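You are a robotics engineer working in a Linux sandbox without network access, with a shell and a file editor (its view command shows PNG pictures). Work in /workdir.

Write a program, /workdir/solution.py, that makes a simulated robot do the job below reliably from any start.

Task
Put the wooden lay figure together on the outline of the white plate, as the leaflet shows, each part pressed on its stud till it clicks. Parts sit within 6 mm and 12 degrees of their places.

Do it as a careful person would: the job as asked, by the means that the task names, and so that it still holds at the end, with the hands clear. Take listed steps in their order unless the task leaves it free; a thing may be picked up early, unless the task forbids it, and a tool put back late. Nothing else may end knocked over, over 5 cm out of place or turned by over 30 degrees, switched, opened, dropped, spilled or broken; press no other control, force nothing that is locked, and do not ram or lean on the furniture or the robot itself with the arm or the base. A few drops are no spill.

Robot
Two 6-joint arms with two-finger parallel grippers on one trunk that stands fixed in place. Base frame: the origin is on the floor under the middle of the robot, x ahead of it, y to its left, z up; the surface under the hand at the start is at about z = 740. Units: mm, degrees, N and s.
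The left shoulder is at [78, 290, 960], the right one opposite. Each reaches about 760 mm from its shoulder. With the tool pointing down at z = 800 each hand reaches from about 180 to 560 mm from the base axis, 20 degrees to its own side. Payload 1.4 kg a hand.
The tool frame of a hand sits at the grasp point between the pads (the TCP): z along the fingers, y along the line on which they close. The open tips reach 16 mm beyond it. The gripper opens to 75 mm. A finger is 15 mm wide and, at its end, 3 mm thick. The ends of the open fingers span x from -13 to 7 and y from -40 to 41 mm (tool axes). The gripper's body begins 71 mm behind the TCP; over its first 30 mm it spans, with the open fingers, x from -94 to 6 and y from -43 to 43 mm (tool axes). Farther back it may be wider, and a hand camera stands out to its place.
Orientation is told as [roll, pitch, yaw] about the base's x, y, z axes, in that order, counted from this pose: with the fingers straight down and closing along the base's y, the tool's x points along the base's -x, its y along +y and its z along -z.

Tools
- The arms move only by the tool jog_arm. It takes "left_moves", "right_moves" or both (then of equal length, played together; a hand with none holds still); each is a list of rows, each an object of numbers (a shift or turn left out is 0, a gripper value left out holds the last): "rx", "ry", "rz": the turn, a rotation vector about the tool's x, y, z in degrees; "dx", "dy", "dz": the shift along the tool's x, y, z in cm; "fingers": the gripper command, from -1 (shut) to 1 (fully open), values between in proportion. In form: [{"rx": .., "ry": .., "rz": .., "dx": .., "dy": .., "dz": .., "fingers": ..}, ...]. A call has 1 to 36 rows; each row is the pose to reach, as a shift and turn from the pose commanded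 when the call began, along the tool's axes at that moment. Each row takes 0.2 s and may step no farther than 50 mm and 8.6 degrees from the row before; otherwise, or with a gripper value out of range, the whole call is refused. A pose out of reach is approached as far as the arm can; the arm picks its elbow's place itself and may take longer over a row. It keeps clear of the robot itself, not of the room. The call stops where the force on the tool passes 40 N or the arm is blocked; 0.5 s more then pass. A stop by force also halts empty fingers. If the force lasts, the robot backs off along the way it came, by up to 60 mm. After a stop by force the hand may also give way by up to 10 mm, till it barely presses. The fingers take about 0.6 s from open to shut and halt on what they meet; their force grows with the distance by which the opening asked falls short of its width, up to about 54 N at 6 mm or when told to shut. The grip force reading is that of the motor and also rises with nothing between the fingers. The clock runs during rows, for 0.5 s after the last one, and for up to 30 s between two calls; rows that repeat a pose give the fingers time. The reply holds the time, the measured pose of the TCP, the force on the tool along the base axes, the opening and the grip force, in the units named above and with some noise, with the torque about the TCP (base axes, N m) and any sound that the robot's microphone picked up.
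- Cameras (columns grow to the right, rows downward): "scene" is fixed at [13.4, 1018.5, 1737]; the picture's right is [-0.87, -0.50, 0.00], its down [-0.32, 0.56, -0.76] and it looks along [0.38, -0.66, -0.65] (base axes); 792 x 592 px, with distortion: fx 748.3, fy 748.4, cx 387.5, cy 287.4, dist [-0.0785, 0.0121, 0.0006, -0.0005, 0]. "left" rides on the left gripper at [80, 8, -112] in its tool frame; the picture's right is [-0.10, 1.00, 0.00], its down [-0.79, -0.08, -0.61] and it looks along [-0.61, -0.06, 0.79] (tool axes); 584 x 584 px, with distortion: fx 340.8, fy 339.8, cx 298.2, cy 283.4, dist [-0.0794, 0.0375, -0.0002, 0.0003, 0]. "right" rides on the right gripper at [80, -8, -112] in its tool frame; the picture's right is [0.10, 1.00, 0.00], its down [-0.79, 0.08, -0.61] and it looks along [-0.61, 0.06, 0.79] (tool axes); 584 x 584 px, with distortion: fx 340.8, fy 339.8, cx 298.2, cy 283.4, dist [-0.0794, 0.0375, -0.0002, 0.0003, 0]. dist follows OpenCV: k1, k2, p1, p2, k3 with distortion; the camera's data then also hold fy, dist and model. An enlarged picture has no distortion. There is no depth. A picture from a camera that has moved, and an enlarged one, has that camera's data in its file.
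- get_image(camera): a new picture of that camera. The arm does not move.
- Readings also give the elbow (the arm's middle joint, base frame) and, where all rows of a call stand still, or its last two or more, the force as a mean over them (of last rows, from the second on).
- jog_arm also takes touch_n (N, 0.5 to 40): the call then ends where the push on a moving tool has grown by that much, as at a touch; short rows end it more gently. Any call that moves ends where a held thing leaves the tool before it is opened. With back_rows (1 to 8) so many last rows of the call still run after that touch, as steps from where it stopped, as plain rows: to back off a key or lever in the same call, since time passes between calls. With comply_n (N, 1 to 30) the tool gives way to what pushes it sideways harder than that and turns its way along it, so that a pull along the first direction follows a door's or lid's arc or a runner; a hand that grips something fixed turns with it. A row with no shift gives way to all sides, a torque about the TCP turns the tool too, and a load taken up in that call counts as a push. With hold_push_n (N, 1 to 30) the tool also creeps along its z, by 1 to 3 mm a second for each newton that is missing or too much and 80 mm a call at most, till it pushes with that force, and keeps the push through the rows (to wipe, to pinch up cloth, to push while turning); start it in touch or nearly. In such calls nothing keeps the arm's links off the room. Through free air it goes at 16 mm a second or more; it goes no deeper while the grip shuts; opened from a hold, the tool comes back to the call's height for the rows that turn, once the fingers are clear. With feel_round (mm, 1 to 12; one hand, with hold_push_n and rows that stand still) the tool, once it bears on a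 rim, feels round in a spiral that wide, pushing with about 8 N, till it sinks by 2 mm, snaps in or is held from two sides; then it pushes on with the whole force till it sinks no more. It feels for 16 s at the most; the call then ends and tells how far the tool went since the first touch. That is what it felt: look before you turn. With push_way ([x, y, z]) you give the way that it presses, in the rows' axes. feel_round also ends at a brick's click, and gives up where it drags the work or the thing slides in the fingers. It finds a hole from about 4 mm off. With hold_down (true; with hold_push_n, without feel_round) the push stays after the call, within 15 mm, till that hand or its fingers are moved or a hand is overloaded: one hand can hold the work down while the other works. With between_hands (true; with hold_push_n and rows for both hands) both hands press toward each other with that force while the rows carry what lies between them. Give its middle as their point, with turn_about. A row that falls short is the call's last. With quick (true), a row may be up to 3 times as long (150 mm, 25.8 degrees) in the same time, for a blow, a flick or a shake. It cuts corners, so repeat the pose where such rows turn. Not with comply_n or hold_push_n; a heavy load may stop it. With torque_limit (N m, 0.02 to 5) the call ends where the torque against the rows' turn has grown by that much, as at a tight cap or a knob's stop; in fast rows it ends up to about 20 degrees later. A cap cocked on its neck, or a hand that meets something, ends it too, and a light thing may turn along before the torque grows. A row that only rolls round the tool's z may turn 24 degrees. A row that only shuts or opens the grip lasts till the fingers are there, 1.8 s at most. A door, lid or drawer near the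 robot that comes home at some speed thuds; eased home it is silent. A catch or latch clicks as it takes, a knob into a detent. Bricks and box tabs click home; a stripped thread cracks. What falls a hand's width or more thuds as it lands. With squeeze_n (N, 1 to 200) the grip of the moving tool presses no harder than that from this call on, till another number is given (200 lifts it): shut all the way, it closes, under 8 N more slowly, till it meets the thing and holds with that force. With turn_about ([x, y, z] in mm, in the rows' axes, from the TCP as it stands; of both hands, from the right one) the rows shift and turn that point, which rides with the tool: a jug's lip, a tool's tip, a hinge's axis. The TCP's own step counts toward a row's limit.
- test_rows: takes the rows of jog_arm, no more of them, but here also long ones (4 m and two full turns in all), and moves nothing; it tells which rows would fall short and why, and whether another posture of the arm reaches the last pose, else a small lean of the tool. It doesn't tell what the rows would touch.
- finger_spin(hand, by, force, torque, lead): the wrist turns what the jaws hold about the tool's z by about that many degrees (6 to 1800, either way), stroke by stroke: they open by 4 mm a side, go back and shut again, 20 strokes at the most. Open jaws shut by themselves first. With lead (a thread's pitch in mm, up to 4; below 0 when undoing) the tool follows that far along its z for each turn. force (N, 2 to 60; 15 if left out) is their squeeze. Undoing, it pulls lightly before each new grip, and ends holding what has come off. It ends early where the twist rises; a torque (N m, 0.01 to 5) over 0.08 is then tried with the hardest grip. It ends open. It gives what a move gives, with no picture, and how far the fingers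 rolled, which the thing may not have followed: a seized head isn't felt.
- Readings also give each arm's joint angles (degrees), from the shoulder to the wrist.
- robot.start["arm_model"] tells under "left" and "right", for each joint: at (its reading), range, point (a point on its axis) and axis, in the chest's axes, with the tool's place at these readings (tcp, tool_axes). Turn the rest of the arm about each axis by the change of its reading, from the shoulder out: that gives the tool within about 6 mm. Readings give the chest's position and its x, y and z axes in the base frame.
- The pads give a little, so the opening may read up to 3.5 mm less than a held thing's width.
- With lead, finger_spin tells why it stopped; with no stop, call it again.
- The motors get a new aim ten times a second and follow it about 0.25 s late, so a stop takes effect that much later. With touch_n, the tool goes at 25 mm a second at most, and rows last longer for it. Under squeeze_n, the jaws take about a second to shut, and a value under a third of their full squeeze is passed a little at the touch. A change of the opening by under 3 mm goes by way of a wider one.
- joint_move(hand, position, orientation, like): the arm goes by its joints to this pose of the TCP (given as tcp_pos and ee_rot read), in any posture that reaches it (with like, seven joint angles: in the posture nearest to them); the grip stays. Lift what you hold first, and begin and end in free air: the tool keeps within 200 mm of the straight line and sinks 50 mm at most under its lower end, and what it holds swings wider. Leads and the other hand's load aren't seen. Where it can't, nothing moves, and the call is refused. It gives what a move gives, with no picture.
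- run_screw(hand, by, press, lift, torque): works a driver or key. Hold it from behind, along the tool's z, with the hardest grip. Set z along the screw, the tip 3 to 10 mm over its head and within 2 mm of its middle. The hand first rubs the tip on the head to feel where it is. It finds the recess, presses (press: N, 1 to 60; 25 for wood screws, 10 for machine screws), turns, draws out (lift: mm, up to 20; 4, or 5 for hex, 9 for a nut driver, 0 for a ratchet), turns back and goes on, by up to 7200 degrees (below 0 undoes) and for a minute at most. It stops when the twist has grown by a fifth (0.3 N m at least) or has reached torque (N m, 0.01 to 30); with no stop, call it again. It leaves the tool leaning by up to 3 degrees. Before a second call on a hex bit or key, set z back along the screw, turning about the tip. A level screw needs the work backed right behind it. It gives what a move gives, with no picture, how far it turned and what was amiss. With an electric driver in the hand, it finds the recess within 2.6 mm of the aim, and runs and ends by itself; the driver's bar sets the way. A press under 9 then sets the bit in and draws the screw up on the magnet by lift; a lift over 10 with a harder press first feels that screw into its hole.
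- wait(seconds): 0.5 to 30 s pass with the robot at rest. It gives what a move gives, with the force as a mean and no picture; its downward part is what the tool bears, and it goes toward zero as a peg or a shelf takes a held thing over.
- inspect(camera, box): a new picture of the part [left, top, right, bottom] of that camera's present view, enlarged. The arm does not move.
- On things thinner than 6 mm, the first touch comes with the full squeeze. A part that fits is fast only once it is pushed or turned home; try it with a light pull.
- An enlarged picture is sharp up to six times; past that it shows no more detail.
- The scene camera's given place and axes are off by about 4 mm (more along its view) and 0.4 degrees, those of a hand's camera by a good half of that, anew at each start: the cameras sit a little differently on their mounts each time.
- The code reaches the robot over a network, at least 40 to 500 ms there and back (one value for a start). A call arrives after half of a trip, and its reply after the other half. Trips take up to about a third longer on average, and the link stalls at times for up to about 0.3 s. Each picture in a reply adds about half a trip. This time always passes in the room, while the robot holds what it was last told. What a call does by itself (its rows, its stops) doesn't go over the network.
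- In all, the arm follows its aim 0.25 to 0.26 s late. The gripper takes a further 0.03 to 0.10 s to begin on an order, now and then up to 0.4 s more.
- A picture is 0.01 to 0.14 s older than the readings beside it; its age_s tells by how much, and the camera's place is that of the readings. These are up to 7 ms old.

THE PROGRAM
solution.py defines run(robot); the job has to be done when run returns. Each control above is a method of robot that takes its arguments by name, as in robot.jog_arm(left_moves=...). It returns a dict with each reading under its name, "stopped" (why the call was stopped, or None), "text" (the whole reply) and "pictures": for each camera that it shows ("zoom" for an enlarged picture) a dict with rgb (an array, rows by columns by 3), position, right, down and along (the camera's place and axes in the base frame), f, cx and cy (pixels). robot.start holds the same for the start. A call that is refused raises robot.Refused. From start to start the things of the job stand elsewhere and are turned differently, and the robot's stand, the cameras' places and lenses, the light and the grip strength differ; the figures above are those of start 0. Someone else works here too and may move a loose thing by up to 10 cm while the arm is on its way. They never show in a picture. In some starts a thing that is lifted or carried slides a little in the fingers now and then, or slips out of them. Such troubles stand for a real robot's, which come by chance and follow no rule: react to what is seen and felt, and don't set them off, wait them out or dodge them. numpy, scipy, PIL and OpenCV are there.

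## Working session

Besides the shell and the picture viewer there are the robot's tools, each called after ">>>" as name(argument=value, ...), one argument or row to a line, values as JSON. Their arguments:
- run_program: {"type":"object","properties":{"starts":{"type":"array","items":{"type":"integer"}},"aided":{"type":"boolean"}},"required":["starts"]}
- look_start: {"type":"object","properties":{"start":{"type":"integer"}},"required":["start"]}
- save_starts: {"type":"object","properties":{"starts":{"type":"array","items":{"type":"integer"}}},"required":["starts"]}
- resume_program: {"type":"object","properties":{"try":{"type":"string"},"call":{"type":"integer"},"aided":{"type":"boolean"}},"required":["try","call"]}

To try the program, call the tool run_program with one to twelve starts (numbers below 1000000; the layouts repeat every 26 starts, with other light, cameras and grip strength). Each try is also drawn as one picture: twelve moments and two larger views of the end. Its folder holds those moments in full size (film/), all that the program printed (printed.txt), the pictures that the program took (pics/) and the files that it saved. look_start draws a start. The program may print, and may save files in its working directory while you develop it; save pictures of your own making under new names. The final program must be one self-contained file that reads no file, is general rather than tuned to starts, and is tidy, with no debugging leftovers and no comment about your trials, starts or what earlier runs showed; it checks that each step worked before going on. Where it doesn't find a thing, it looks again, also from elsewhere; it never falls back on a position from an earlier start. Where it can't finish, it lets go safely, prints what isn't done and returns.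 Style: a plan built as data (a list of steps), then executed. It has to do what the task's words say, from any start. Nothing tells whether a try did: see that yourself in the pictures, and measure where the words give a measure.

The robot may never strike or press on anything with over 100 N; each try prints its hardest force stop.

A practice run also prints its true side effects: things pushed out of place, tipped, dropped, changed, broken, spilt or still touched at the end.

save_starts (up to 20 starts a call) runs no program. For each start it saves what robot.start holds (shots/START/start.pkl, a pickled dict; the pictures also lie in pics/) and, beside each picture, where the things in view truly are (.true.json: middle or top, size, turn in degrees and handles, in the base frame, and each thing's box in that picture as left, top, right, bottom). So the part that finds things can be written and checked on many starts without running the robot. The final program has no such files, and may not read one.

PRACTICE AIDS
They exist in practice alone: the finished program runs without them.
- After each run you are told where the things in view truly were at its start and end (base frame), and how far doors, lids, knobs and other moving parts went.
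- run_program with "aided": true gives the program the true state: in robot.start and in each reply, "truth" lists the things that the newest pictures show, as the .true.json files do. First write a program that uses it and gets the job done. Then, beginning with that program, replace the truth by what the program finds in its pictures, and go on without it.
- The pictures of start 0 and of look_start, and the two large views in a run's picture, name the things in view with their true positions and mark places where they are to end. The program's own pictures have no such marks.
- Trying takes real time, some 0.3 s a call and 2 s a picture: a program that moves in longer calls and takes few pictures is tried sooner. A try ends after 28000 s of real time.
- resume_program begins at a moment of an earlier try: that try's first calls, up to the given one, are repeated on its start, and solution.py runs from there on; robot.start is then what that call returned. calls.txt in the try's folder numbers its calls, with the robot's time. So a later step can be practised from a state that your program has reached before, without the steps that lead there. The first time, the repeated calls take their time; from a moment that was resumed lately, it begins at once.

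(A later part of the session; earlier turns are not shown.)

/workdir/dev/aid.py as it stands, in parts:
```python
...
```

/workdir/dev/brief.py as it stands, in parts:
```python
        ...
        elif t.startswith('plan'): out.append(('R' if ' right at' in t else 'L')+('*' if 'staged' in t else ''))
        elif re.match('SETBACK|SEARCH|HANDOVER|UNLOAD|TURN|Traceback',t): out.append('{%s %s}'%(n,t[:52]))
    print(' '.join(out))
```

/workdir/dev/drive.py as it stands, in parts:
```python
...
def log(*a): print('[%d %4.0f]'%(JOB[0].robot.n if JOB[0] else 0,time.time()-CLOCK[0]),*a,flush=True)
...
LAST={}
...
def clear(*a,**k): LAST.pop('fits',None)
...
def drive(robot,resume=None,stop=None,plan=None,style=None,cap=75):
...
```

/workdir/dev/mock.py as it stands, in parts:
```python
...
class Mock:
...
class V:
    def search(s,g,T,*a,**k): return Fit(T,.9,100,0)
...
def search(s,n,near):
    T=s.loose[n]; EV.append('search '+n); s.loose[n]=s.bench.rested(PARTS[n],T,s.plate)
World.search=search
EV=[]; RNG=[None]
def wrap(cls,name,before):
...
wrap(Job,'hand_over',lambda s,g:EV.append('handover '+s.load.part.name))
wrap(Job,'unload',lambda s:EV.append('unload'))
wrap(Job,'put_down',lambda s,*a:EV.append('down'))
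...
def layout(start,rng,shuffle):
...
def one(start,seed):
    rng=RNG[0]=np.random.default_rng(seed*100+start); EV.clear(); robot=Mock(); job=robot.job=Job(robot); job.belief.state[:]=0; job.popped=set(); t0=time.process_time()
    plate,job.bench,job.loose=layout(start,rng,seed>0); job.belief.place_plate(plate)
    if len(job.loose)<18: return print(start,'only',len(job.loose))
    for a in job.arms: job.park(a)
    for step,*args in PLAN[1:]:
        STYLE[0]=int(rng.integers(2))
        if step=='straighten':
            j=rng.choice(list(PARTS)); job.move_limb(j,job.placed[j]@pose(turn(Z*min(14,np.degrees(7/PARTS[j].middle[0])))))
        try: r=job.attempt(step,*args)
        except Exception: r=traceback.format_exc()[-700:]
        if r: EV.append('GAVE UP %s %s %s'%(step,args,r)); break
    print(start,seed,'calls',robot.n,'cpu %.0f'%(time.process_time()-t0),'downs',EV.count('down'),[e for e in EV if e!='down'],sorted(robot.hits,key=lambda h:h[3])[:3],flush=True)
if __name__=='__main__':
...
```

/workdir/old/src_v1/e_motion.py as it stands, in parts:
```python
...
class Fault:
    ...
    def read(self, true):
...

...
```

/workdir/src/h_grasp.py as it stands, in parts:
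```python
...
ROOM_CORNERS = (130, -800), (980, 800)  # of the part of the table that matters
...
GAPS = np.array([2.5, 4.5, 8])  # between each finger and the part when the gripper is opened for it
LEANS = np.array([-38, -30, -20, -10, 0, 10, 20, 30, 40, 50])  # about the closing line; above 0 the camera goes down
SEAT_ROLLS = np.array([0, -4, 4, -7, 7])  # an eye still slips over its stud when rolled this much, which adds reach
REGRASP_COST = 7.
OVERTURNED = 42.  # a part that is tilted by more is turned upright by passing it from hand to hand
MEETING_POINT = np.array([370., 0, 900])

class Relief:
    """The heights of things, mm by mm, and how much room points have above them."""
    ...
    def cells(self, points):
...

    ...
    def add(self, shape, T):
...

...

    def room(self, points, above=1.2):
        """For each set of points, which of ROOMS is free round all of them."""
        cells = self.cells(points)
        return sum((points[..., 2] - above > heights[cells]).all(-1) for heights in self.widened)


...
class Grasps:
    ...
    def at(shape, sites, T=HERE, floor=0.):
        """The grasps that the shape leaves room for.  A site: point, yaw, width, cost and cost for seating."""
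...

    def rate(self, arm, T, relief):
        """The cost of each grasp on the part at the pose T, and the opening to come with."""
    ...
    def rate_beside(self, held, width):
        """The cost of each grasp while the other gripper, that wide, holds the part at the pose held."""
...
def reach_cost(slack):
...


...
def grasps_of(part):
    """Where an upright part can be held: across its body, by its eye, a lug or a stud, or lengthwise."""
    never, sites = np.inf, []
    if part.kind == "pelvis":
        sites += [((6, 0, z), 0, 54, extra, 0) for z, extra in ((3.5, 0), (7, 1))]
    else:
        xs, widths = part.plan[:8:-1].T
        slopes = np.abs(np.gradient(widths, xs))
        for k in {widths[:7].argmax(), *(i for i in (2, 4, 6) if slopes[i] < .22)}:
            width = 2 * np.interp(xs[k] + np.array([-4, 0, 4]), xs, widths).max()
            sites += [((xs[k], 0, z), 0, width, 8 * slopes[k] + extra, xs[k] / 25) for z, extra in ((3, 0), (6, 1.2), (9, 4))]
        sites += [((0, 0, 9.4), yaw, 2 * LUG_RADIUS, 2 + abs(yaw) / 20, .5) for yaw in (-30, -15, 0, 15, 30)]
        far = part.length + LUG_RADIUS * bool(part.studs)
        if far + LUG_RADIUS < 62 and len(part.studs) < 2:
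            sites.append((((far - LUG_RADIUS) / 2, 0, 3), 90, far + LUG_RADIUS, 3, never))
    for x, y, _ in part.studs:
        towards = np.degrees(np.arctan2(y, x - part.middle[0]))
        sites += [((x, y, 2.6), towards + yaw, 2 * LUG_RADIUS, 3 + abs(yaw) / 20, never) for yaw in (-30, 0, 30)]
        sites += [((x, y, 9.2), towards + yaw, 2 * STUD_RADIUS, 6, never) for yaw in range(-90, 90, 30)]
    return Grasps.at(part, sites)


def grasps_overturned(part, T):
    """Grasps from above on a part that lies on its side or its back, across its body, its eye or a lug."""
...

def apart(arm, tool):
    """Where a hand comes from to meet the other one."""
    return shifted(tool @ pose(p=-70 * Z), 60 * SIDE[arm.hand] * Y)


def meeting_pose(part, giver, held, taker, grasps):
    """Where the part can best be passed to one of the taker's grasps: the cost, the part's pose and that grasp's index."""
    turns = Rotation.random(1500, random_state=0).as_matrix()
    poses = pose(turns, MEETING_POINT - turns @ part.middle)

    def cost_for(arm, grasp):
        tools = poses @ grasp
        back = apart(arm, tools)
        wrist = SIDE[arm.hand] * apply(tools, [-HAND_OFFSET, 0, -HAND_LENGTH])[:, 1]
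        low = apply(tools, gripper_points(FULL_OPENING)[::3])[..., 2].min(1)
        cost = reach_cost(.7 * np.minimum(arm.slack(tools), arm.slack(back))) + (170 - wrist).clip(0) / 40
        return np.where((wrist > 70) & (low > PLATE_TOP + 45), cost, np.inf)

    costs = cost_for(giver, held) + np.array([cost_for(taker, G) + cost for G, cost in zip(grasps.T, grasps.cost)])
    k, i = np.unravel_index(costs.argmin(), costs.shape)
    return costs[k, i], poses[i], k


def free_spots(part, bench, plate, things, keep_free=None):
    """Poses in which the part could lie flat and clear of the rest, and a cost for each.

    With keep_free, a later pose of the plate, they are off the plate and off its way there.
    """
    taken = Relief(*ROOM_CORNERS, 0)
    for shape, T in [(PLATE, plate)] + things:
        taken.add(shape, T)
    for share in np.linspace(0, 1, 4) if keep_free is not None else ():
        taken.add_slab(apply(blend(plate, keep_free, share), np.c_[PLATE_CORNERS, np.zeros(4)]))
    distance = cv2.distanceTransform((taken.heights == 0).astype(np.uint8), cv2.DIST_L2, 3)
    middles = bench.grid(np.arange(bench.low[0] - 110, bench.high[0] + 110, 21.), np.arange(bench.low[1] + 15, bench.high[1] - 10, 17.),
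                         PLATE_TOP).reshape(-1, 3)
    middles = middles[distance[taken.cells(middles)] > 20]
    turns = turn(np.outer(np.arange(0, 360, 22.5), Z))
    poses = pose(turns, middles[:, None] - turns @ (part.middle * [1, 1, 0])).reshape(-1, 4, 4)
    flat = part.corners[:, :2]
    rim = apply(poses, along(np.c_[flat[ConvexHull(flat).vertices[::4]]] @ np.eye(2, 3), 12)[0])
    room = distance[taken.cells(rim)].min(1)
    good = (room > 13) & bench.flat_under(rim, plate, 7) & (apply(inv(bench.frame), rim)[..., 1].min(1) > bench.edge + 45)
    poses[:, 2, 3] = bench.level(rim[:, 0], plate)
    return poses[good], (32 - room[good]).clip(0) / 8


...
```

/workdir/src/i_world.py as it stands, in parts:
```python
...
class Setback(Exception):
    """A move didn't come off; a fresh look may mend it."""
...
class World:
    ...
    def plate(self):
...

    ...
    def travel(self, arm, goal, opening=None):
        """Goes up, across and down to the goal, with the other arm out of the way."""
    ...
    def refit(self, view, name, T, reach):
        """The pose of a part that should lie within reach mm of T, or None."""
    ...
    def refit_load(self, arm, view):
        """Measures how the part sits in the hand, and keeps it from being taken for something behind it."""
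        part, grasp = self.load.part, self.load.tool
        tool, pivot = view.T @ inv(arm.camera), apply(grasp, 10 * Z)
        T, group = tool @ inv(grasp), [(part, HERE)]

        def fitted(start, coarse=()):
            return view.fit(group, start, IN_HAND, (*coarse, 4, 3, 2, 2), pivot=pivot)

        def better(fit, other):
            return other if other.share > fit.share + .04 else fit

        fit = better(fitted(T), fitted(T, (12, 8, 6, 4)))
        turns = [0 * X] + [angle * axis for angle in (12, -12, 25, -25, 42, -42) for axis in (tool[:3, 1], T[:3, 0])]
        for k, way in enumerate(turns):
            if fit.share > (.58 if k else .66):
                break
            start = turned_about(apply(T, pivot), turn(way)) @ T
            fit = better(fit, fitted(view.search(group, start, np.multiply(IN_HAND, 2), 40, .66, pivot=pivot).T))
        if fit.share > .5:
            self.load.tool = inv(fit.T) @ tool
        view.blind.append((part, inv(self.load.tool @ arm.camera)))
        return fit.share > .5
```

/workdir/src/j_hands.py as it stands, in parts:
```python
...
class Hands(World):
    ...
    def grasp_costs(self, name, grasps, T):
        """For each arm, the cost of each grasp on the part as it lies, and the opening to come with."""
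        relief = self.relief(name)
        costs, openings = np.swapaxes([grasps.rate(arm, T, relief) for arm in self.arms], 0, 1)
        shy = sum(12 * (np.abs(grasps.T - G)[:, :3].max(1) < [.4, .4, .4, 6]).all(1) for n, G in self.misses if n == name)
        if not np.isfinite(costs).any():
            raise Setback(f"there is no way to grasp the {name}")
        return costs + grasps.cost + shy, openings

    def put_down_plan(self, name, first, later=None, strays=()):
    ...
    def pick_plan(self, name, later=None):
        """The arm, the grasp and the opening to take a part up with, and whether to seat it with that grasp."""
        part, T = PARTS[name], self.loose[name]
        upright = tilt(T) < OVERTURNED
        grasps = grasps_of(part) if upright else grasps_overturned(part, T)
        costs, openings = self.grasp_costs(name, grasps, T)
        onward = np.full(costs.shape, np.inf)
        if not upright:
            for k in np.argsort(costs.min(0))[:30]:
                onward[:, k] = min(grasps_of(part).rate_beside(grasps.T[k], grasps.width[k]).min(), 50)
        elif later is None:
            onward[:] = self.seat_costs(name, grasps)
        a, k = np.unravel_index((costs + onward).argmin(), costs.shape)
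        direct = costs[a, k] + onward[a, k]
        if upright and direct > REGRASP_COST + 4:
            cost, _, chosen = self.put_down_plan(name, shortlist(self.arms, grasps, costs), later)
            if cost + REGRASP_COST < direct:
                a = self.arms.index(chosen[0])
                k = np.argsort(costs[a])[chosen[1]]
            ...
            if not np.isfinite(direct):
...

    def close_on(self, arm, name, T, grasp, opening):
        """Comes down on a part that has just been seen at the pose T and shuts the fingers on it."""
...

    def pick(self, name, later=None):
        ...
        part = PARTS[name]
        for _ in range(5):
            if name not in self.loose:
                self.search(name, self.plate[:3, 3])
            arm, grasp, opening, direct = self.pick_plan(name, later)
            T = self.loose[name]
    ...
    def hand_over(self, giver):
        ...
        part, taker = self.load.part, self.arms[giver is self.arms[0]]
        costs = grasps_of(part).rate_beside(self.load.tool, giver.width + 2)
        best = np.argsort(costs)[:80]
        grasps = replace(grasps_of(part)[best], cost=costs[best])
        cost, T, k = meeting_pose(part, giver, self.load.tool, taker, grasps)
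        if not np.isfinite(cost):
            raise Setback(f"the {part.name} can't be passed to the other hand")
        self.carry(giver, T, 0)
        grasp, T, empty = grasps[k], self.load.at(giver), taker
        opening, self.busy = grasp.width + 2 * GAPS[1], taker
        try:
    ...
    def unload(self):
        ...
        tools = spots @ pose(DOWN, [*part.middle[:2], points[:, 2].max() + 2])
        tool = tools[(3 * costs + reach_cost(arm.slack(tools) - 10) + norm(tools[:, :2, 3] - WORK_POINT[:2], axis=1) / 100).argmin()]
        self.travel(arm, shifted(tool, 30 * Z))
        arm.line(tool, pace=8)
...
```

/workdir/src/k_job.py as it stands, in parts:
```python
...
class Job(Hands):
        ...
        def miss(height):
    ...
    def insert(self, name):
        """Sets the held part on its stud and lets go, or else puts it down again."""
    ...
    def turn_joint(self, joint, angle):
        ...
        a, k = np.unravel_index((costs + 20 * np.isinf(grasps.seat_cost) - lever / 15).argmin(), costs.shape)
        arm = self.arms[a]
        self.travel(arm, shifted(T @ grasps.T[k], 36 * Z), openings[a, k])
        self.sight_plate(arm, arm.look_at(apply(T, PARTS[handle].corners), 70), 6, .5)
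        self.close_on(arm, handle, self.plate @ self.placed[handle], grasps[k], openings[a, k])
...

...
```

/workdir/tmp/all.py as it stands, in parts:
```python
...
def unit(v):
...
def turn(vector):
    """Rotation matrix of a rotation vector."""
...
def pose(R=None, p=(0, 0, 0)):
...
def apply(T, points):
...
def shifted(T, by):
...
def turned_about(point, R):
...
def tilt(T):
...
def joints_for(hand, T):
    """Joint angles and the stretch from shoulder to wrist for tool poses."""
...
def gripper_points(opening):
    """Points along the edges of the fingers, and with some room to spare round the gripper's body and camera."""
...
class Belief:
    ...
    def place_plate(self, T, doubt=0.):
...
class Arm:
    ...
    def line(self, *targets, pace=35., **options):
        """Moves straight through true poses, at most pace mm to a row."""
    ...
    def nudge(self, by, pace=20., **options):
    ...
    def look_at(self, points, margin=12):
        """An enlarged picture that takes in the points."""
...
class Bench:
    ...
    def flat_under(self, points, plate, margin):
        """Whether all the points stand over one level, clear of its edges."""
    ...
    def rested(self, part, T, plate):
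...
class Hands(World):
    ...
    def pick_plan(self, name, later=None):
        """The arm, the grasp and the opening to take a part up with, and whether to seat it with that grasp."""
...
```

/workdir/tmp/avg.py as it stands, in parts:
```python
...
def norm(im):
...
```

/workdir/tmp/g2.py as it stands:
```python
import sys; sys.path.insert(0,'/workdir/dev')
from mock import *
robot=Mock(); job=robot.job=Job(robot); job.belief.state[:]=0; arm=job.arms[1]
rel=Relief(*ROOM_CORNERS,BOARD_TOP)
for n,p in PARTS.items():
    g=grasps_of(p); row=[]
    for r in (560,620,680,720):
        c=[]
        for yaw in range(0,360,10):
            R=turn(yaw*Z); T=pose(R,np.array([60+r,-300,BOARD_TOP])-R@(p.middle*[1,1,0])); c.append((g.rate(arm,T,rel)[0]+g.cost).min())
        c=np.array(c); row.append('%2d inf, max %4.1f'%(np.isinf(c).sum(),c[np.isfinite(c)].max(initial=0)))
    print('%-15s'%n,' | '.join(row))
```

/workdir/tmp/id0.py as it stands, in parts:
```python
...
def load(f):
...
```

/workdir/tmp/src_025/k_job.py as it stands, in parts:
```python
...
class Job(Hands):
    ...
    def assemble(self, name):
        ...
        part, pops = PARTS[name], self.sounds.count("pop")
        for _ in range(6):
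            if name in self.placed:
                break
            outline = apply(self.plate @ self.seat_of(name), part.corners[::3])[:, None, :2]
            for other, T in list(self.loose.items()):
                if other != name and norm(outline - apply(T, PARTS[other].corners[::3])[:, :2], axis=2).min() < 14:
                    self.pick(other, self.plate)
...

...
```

```bash
cd /workdir; python - <<'E'
def sub(path,old,new,count=1):
    s=open(path).read(); assert s.count(old)>=1,(path,old); assert count==0 or s.count(old)==count,(path,old,s.count(old)); open(path,'w').write(s.replace(old,new))
p='src/h_grasp.py'
sub(p,'''        sites += [((6, 0, z), 0, 54, extra, 0) for z, extra in ((3.5, 0), (7, 1))]
''','''        sites += [((6, 0, z), 0, 54, extra, 0) for z, extra in ((3.5, 0), (7, 1))]
        sites += [((6, 0, 4), yaw, 56, 6, never) for yaw in (-18, 18)]
        sites += [((-2.5, y, 9.3), 90, 35, 5, never) for y in (-10, 0, 10)]
''')
sub(p,'''        sites += [((0, 0, 9.4), yaw''','''        k = widths[:7].argmax()
        sites += [((xs[k], 0, 3.5), yaw, 2 * widths[k] + 1, 6, never) for yaw in (-20, 20)]
        sites += [((0, 0, 9.4), yaw''')
sub(p,'''            sites.append((((far - LUG_RADIUS) / 2, 0, 3), 90, far + LUG_RADIUS, 3, never))
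''','''            sites += [(((far - LUG_RADIUS) / 2, 0, 3), 90 + yaw, far + LUG_RADIUS, 3 + abs(yaw) / 4, never) for yaw in (-12, 0, 12)]
''')
sub(p,'LEANS = np.array([-38, -30, -20, -10, 0, 10, 20, 30, 40, 50])','LEANS = np.array([-38, -30, -20, -10, 0, 10, 20, 30, 38, 45])')
E
python tmp/g2.py; python tmp/g1.py; python - <<'E'
import sys; sys.path.insert(0,'/workdir/dev')
from aid import *
for n in ('wooden pelvis','wooden waist','pale shin'):
    g=grasps_of(PARTS[n]); tip=apply(g.T,[1.2,0,16]); lean=np.degrees(np.arcsin(-g.T[:,2,0])).round(); print(n,{int(l):int((lean==l).sum()) for l in np.unique(lean)})
E
```

```text
wooden pelvis    0 inf, max 11.4 |  0 inf, max 12.6 | 20 inf, max 17.5 | 36 inf, max  0.0
wooden waist     0 inf, max  4.3 |  0 inf, max  5.5 | 24 inf, max 10.8 | 36 inf, max  0.0
wooden chest     0 inf, max  5.9 |  0 inf, max  6.7 |  0 inf, max 15.3 | 36 inf, max  0.0
wooden neck      0 inf, max  4.3 |  0 inf, max  5.5 | 18 inf, max 13.1 | 36 inf, max  0.0
wooden head      0 inf, max  4.3 |  0 inf, max  5.5 | 22 inf, max 14.6 | 36 inf, max  0.0
dark thigh       0 inf, max 10.1 |  4 inf, max 18.8 | 18 inf, max 13.2 | 36 inf, max  0.0
pale thigh       0 inf, max 10.1 |  4 inf, max 18.8 | 18 inf, max 13.3 | 36 inf, max  0.0
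dark shin        0 inf, max  6.1 |  2 inf, max 16.0 | 14 inf, max 10.7 | 36 inf, max  0.0
pale shin        0 inf, max  6.1 |  2 inf, max 19.6 | 14 inf, max 10.7 | 36 inf, max  0.0
dark foot        0 inf, max  4.3 |  0 inf, max  5.5 | 20 inf, max 14.6 | 36 inf, max  0.0
pale foot        0 inf, max  4.3 |  0 inf, max  5.5 | 20 inf, max 14.6 | 36 inf, max  0.0
dark upper arm   0 inf, max  6.1 |  2 inf, max 14.9 | 14 inf, max 16.6 | 36 inf, max  0.0
pale upper arm   0 inf, max  6.1 |  2 inf, max 14.8 | 14 inf, max 16.7 | 36 inf, max  0.0
dark forearm     0 inf, max  6.1 |  2 inf, max 14.6 | 14 inf, max 14.4 | 36 inf, max  0.0
pale forearm     0 inf, max  6.1 |  2 inf, max 14.6 | 14 inf, max 14.4 | 36 inf, max  0.0
dark hand        0 inf, max  4.3 |  0 inf, max  5.5 | 20 inf, max 17.5 | 36 inf, max  0.0
pale hand        0 inf, max  4.3 |  0 inf, max  5.5 | 14 inf, max 18.4 | 36 inf, max  0.0
red bag          0 inf, max  4.3 |  0 inf, max  5.5 | 20 inf, max 16.5 | 36 inf, max  0.0
0 [578.  95.] missing ['dark hand', 'red bag'] ['wooden pelvis [ 662. -299.] tilt 0 slack 44.0 cost 12.0']
1 [530. -93.] missing ['dark hand', 'red bag'] []
2 [521.  -6.] missing ['dark hand', 'red bag'] ['pale forearm [273.  55.] tilt 0 slack 33.6 cost 6.4']
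3 [679.  45.] missing ['dark hand', 'red bag'] ['wooden chest [766. 380.] tilt 0 slack 1.3 cost inf', 'wooden pelvis [ 595. -421.] tilt 0 slack 68.8 cost 5.7', 'wooden waist [ 712. -249.] tilt 0 slack 7.3 cost 9.8']
4 [564. -99.] missing ['dark hand', 'red bag'] []
5 [630.  95.] missing ['dark hand', 'red bag'] ['wooden pelvis [ 652. -205.] tilt 0 slack 47.1 cost 12.0']
6 [ 625. -102.] missing ['dark hand', 'red bag'] []
7 [534. -11.] missing ['dark hand', 'red bag'] []
8 [527.  -3.] missing ['dark hand', 'red bag'] []
9 [578.  44.] missing ['dark hand', 'red bag'] ['wooden pelvis [ 620. -386.] tilt 0 slack 65.0 cost 7.7', 'dark foot [329. -26.] tilt 0 slack 56.4 cost 9.1', 'pale foot [736. 400.] tilt 150 slack -28.5 cost inf']
10 [579. -43.] missing ['dark hand', 'red bag'] ['wooden waist [ 692. -369.] tilt 0 slack 31.7 cost 5.5']
11 [575.  -8.] missing ['dark hand', 'red bag'] []
12 [532.  -1.] missing ['dark hand', 'red bag'] []
wooden pelvis {-38: 8, -30: 8, -20: 10, -10: 16, 0: 16, 10: 18, 20: 22, 30: 23, 38: 21, 45: 19}
wooden waist {-38: 26, -30: 26, -20: 26, -10: 27, 0: 32, 10: 32, 20: 32, 30: 32, 38: 32, 45: 32}
pale shin {-38: 27, -30: 30, -20: 34, -10: 36, 0: 36, 10: 40, 20: 40, 30: 42, 38: 42, 45: 44}
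```

```bash
cd /workdir; python - <<'E'
def sub(path,old,new,count=1):
    s=open(path).read(); assert s.count(old)>=1,(path,old); assert count==0 or s.count(old)==count,(path,old,s.count(old)); open(path,'w').write(s.replace(old,new))
p='src/h_grasp.py'
sub(p,'30, 38, 45])','30, 38, 45, 50])')
sub(p,'''REGRASP_COST = 7.
''','''REGRASP_COST = 7.
AWKWARD = 16.  # a part whose best grasp costs more is first slid to a better place
''')
sub(p,'''    def room(self, points, above=1.2):''','''    def sunk(self, points):
        """For each set of points, how far it would have to rise to be clear."""
        return (self.heights[self.cells(points)] - points[..., 2]).max(-1)

    def room(self, points, above=1.2):''')
sub(p,'''def apart(arm, tool):''','''def grasps_for(part, T):
    return grasps_of(part) if tilt(T) < OVERTURNED else grasps_overturned(part, T)


def slides_for(part, T, arms, bench, plate, around):
    """Shifts that would make a part easier to grasp, with a cost for each; around is the relief without the part."""
    grasps, corners, found = grasps_for(part, T), apply(T, part.corners[::2]), []
    for way in np.multiply.outer([35, 70], turn(np.outer(np.arange(0, 360, 30), Z)) @ X).reshape(-1, 3):
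        if apply(inv(bench.frame), corners + way)[:, 1].min() > bench.edge + 50:
            end = bench.rested(part, shifted(T, way), plate)
            middle = apply(end, part.middle)
            poses = [turned_about(middle, turn(angle * Z)) @ end for angle in (-25, 0, 25)]
            cost = np.mean([min(25, *((grasps.cost + grasps.rate(arm, P, around)[0]).min() for arm in arms)) for P in poses])
            cost += max(norm(np.abs(middle[:2]) - [60, 300]) - 580, 0) / 10 + norm(way) / 30
            blocked = around.sunk(corners + np.outer([.2, .4, .6, .8, 1], way)[:, None]).max() > 3
            found.append((cost + 12 * blocked + 6 * ~bench.flat_under(corners + way, plate, 3), way))
    return sorted(found, key=lambda f: f[0])


def pusher(arm, part, T, way, around, relief):
    """The cost and the pose from which the shut fingers best slide a part along the way: from behind it, or else on top."""
    middle, top, points = apply(T, part.middle), apply(T, part.corners)[:, 2].max(), gripper_points(0)
    bearing = np.degrees(np.arctan2(middle[1] - 300 * SIDE[arm.hand], middle[0] - 60))
    lean, spin = (a.reshape(-1, 1) for a in np.meshgrid([0, 20, 35, 45, 52, 58], [-105, -90, -45, 0, 45, 90, 105]))
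    R = (turn(bearing * Z) @ turn(-lean * Y) @ turn(spin * Z) @ DOWN)[:, None]
    behind = np.arange(-.6 * part.radius, part.radius + 25, 3)
    tools = pose(R, middle - np.outer(behind, unit(way)) - R @ (FINGER_TIP * Z))
    others = np.max([around.sunk(apply(shifted(tools, share * way), points)) for share in np.linspace(0, 1, 7)], axis=0) + 4
    own = relief.sunk(apply(tools, points)) - 2
    tools[..., 2, 3] += np.maximum(own, others)
    meets = (own > others + 2) | (behind > 0) & (relief.sunk(apply(shifted(tools, 9 * unit(way)), points)) > 3)
    hold = np.clip(top - apply(tools, FINGER_TIP * Z)[..., 2], 0, 10) * (behind > 0)
    slack = np.min([arm.slack(shifted(tools, by)) for by in (0 * Z, 30 * Z, way)], axis=0)
    cost = np.where(meets, reach_cost(slack) + 10 - hold + lean / 30 + np.abs(spin) / 90 + np.abs(behind) / 40, np.inf)
    best = np.unravel_index(cost.argmin(), cost.shape)
    return cost[best], tools[best]


def apart(arm, tool):''')
p='src/j_hands.py'
sub(p,'''        if not np.isfinite(costs).any():
            raise Setback(f"there is no way to grasp the {name}")
        return costs + grasps.cost + shy, openings
''','''        return costs + grasps.cost + shy, openings
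''')
sub(p,'''        grasps = grasps_of(part) if upright else grasps_overturned(part, T)
        costs, openings = self.grasp_costs(name, grasps, T)
''','''        grasps = grasps_for(part, T)
        costs, openings = self.grasp_costs(name, grasps, T)
        if not np.isfinite(costs).any():
            raise Setback(f"there is no way to grasp the {name}")
''')
sub(p,'''    def close_on(self''','''    def slide(self, name):
        """Slides a part that is awkward to grasp to a better place, and tells whether it did."""
        part, T = PARTS[name], self.loose[name]
        now = self.grasp_costs(name, grasps_for(part, T), T)[0].min()
        if now < AWKWARD:
            return False
        around, relief = self.relief(name), self.relief()
        plans = [(cost, *pusher(arm, part, T, way, around, relief), arm, way)
                 for cost, way in slides_for(part, T, self.arms, self.bench, self.plate, around)[:8] for arm in self.arms]
        cost, effort, tool, arm, way = min(plans, key=lambda plan: plan[0] + plan[1] / 2)
        if cost + effort / 2 >= now:
            return False
        self.travel(arm, shifted(tool, 30 * Z), 0)
        seen = self.refit(arm.look_at(apply(T, part.corners), 40), name, T, 15)
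        tool = tool if seen is None else shifted(tool, apply(seen, part.middle) - apply(T, part.middle))
        for height in (16, 12, 0):
            arm.line(shifted(tool, height * Z), pace=6)
        for share in (.5, 1):
            arm.line(shifted(tool, share * way), pace=4)
        arm.nudge(40 * Z - 8 * unit(way), pace=10)
        self.misses = [miss for miss in self.misses if miss[0] != name]
        self.search(name, apply(T, part.middle) + way)
        return True

    def close_on(self''')
sub(p,'''        for _ in range(5):
            if name not in self.loose:
                self.search(name, self.plate[:3, 3])
''','''        for _ in range(6):
            if name not in self.loose:
                self.search(name, self.plate[:3, 3])
            if self.slide(name):
                continue
''')
p='src/k_job.py'
sub(p,'''        arm = self.arms[a]
        self.travel(arm, shifted(T @ grasps.T[k], 36 * Z), openings[a, k])
''','''        if not np.isfinite(costs[a, k]):
            raise Setback(f"there is no way to grasp the {handle}")
        arm = self.arms[a]
        self.travel(arm, shifted(T @ grasps.T[k], 36 * Z), openings[a, k])
''')
p='src/i_world.py'
sub(p,'''        turns = [0 * X] + [angle * axis for angle in (12, -12, 25, -25, 42, -42) for axis in (tool[:3, 1], T[:3, 0])]
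''','''        turns = [0 * X] + [angle * axis for angle in (12, -12, 25, -25, 42, -42) for axis in (tool[:3, 1], T[:3, 0], T[:3, 2])]
''')
s=open('dev/mock.py').read()
s=s.replace("T=s.loose[n]; EV.append('search '+n); s.loose[n]=","T=s.loose[n]; EV.append('search %s %s>%s'%(n,apply(T,PARTS[n].middle)[:2].round(),near[:2].round())); T=shifted(T,near-apply(T,PARTS[n].middle)); s.loose[n]=")
open('dev/mock.py','w').write(s)
s=open('dev/drive.py').read()
s=s.replace("wrap(Job,'unload'","wrap(Job,'slide',lambda s,r,n:r and log(' SLID',n,LAST['from'].round(),'to',apply(s.loose[n],PARTS[n].middle).round(),'tilt %.0f'%tilt(s.loose[n])),lambda s,n:LAST.update({'from':apply(s.loose[n],PARTS[n].middle)}))\nwrap(Job,'unload'")
open('dev/drive.py','w').write(s)
E
sed -i 's/SETBACK|SEARCH/SETBACK|SLID|SEARCH/' dev/brief.py
cat > tmp/g3.py <<'E'
import sys; sys.path.insert(0,'/workdir/dev')
from mock import *
robot=Mock(); job=robot.job=Job(robot); job.belief.state[:]=0; arm=job.arms[1]
for n in ('wooden pelvis','pale foot','pale thigh'):
  p=PARTS[n]
  for r in (660,690,720,740,760):
    row=[]
    for yaw in (0,45,90):
        R=turn(yaw*Z); T=pose(R,np.array([60+r,-300,BOARD_TOP])-R@(p.middle*[1,1,0]))
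        around=Relief(*ROOM_CORNERS,BOARD_TOP); rel=Relief(*ROOM_CORNERS,BOARD_TOP); rel.add(p,T)
        c,tool=pusher(arm,p,T,-70*X,around,rel); tip=apply(tool,16*Z)-[60+r,-300,BOARD_TOP]
        row.append('c %.1f tip %s lean %.0f q6 %.0f sl %.0f'%(c,tip[::2].round(),180-tilt(tool),joints_for('right',tool)[0][5],arm.slack(tool)))
    print(n,r,' | '.join(row))
E
python tmp/g3.py; (timeout 550 python dev/mock.py 3:0 5:0 & timeout 550 python dev/mock.py 9:0 0:0; wait)
```

```text
wooden pelvis 660 c 3.3 tip [32. 10.] lean 45 q6 87 sl 16 | c 3.8 tip [41.  9.] lean 45 q6 102 sl 15 | c 3.6 tip [38.  7.] lean 45 q6 102 sl 16
wooden pelvis 690 c 5.5 tip [41. 10.] lean 58 q6 88 sl 12 | c 7.5 tip [41. 12.] lean 58 q6 88 sl 12 | c 6.3 tip [41. 11.] lean 58 q6 -88 sl 12
wooden pelvis 720 c 12.9 tip [-25.  16.] lean 52 q6 43 sl 16 | c 13.0 tip [-1. 20.] lean 58 q6 88 sl 21 | c 12.9 tip [-25.  14.] lean 52 q6 -43 sl 16
wooden pelvis 740 c 13.3 tip [-16.  16.] lean 58 q6 88 sl 17 | c 13.3 tip [-16.  20.] lean 58 q6 88 sl 17 | c 13.3 tip [-16.  20.] lean 58 q6 88 sl 17
wooden pelvis 760 c 15.9 tip [-25.  15.] lean 58 q6 88 sl 9 | c 16.1 tip [-25.  11.] lean 58 q6 88 sl 9 | c 15.9 tip [-25.  16.] lean 58 q6 88 sl 9
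pale foot 660 c 3.2 tip [30.  6.] lean 45 q6 87 sl 18 | c 3.2 tip [30.  6.] lean 45 q6 87 sl 18 | c 3.0 tip [21.  6.] lean 45 q6 -87 sl 24
pale foot 690 c 4.4 tip [33.  7.] lean 58 q6 88 sl 17 | c 4.1 tip [33.  6.] lean 58 q6 -88 sl 17 | c 3.9 tip [24.  6.] lean 52 q6 -87 sl 14
pale foot 720 c 12.7 tip [ 6. 16.] lean 58 q6 -88 sl 16 | c 12.9 tip [-0. 16.] lean 58 q6 88 sl 20 | c 11.5 tip [12. 13.] lean 58 q6 -88 sl 11
pale foot 740 c 13.3 tip [-15.  16.] lean 58 q6 88 sl 16 | c 13.3 tip [-15.  16.] lean 58 q6 -88 sl 16 | c 14.4 tip [-9.  9.] lean 58 q6 88 sl 12
pale foot 760 c inf tip [-15.  14.] lean 0 q6 102 sl -141 | c inf tip [-15.  14.] lean 0 q6 102 sl -141 | c inf tip [-15.   4.] lean 0 q6 102 sl -140
pale thigh 660 c 3.9 tip [48.  8.] lean 52 q6 87 sl 18 | c 3.1 tip [33. 10.] lean 52 q6 43 sl 17 | c 3.0 tip [21.  9.] lean 45 q6 87 sl 24
pale thigh 690 c 6.5 tip [39. 12.] lean 58 q6 88 sl 13 | c 4.0 tip [36. 10.] lean 58 q6 88 sl 15 | c 3.6 tip [24. 10.] lean 52 q6 87 sl 14
pale thigh 720 c 12.8 tip [ 6. 20.] lean 58 q6 -88 sl 16 | c 12.5 tip [ 3. 20.] lean 58 q6 -88 sl 18 | c 11.5 tip [12. 17.] lean 58 q6 -88 sl 11
pale thigh 740 c 13.3 tip [-15.  20.] lean 58 q6 -88 sl 17 | c 13.3 tip [-15.  18.] lean 58 q6 -88 sl 16 | c 13.7 tip [-12.  10.] lean 58 q6 -88 sl 14
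pale thigh 760 c 14.4 tip [-30.  18.] lean 58 q6 -88 sl 13 | c 18.1 tip [-21.  12.] lean 58 q6 -88 sl 6 | c inf tip [-30.   4.] lean 0 q6 102 sl -130
3 0 calls 806 cpu 37 downs 12 ['search wooden chest [766. 380.]>[696. 380.]', 'turn wooden pelvis 160.4'] [(768, 'limit', 'left', -3, 'attempt/straighten/turn_joint/swing'), (769, 'limit', 'left', -3, 'attempt/straighten/turn_joint'), (769, 'limit', 'left', -3, 'attempt/straighten/turn_joint')]
9 0 calls 935 cpu 49 downs 14 ['search pale foot [736. 400.]>[706. 382.]', 'search pale foot [706. 382.]>[636. 382.]', 'handover pale foot', 'handover dark forearm', 'turn wooden neck -14.0'] []
5 0 calls 808 cpu 33 downs 13 ['turn pale shin -9.8'] []
0 0 calls 775 cpu 30 downs 9 ['turn red bag -14.0'] []
```

```bash
cd /workdir; sed -i "s/np.degrees(7\/PARTS\[j\].middle\[0\])/np.degrees(7\/max(PARTS[j].middle[0],20) if 'wooden' not in j else .04)/; s/'cpu %.0f'%(time.process_time()-t0),/'cpu %.0f'%(time.process_time()-t0),'mem',__import__('resource').getrusage(0).ru_maxrss\/\/1024,/" dev/mock.py; (timeout 550 python dev/mock.py 3:1 5:1 6:1 3:3 & timeout 550 python dev/mock.py 9:1 0:1 3:2 2:1; wait)
```

```text
9 1 calls 817 cpu 41 mem 248 downs 12 ['search pale shin [736. 400.]>[706. 382.]', 'handover dark forearm', 'turn dark thigh -9.8'] []
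3 1 calls 864 cpu 42 mem 261 downs 15 ['handover dark forearm', 'search pale shin [766. 380.]>[696. 380.]', 'turn pale hand -14.0'] []
5 1 calls 806 cpu 29 mem 261 downs 12 ['search pale upper arm [706. 485.]>[645. 450.]'] []
0 1 calls 871 cpu 37 mem 252 downs 13 ['handover wooden neck', 'turn wooden pelvis -2.3'] []
6 1 calls 799 cpu 28 mem 261 downs 11 ['turn pale forearm -14.0'] []
3 2 calls 821 cpu 34 mem 252 downs 13 ['search pale thigh [766. 380.]>[696. 380.]', 'search pale thigh [696. 380.]>[626. 380.]', 'turn pale foot -14.0'] []
3 3 calls 137 cpu 24 mem 261 downs 7 ['handover wooden neck', "SETBACK the wooden neck can't be passed to the other hand", 'unload', 'search wooden neck [475.  50.]>[475.  52.]', 'handover wooden neck', "SETBACK the wooden neck can't be passed to the other hand", 'unload', 'search wooden neck [474.  49.]>[475.  52.]', 'handover wooden neck', "SETBACK the wooden neck can't be passed to the other hand", 'unload', 'search wooden neck [474.  49.]>[475.  52.]', 'handover wooden neck', "SETBACK the wooden neck can't be passed to the other hand", "GAVE UP clear_the_way [] the wooden neck can't be passed to the other hand"] []
2 1 calls 768 cpu 32 mem 252 downs 10 ['turn pale thigh -9.8'] []
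```

```bash
cd /workdir; cat > tmp/g4.py <<'E'
import sys; sys.path.insert(0,'/workdir/dev')
from mock import *
robot=Mock(); job=robot.job=Job(robot); job.belief.state[:]=0
plate,job.bench,_=layout(8,np.random.default_rng(0),False); job.belief.place_plate(plate)
for n in sys.argv[1:]:
  p=PARTS[n]; row=[]
  for roll in (90,-90,150,180):
    for yaw in (0,100,200):
        R=turn(yaw*Z)@turn(roll*X); T=job.bench.rested(p,pose(R,np.array([380,-260,760])-R@p.middle),plate); job.loose={n:T}
        try: arm,g,o,_=job.pick_plan(n)
        except Setback: row.append('NOGRASP'); continue
        taker=job.arms[arm is job.arms[0]]; costs=grasps_of(p).rate_beside(g.T,g.width); best=np.argsort(costs)[:80]
        c,P,k=meeting_pose(p,arm,g.T,taker,replace(grasps_of(p)[best],cost=costs[best]))
        row.append('%d/%.0f'%(np.isfinite(costs).sum(),c))
    row.append('|')
  print('%-15s'%n,*row,flush=True)
E
(python tmp/g4.py "wooden neck" "wooden waist" "wooden head" "dark foot" "red bag" & python tmp/g4.py "dark hand" "pale hand" "wooden pelvis" "wooden chest" "pale thigh"; wait)
```

```text
dark hand       60/14 60/14 65/5 | 60/5 60/5 65/9 | 101/11 101/11 95/4 | 140/11 145/7 145/7 |
wooden neck     35/20 35/20 30/6 | 35/5 35/5 30/22 | 69/17 68/5 68/5 | 119/7 124/9 124/9 |
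wooden waist    35/18 35/18 32/6 | 95/5 35/6 32/22 | 85/26 85/26 85/4 | 99/8 99/7 99/7 |
pale hand       70/20 70/20 54/6 | 70/5 70/5 54/15 | 129/11 129/11 139/4 | 166/7 172/7 172/7 |
wooden head     52/20 52/20 53/5 | 52/5 52/5 53/9 | 97/11 97/11 105/4 | 106/9 106/8 106/8 |
wooden pelvis   33/12 58/9 56/8 | 35/9 58/21 56/15 | 47/16 58/10 48/10 | 54/21 54/12 57/11 |
dark foot       53/inf 53/inf 65/5 | 53/6 53/6 65/9 | 106/10 106/10 109/4 | 136/10 139/7 139/7 |
wooden chest    54/9 54/5 54/5 | 56/5 56/5 59/7 | 73/11 62/4 62/4 | 93/12 88/8 88/8 |
red bag         35/14 35/14 38/5 | 35/5 35/5 38/9 | 70/12 70/12 71/4 | 82/10 84/7 84/7 |
pale thigh      71/12 71/12 59/5 | 71/5 71/5 59/12 | 121/10 121/10 138/2 | 130/15 130/15 179/8 |
```

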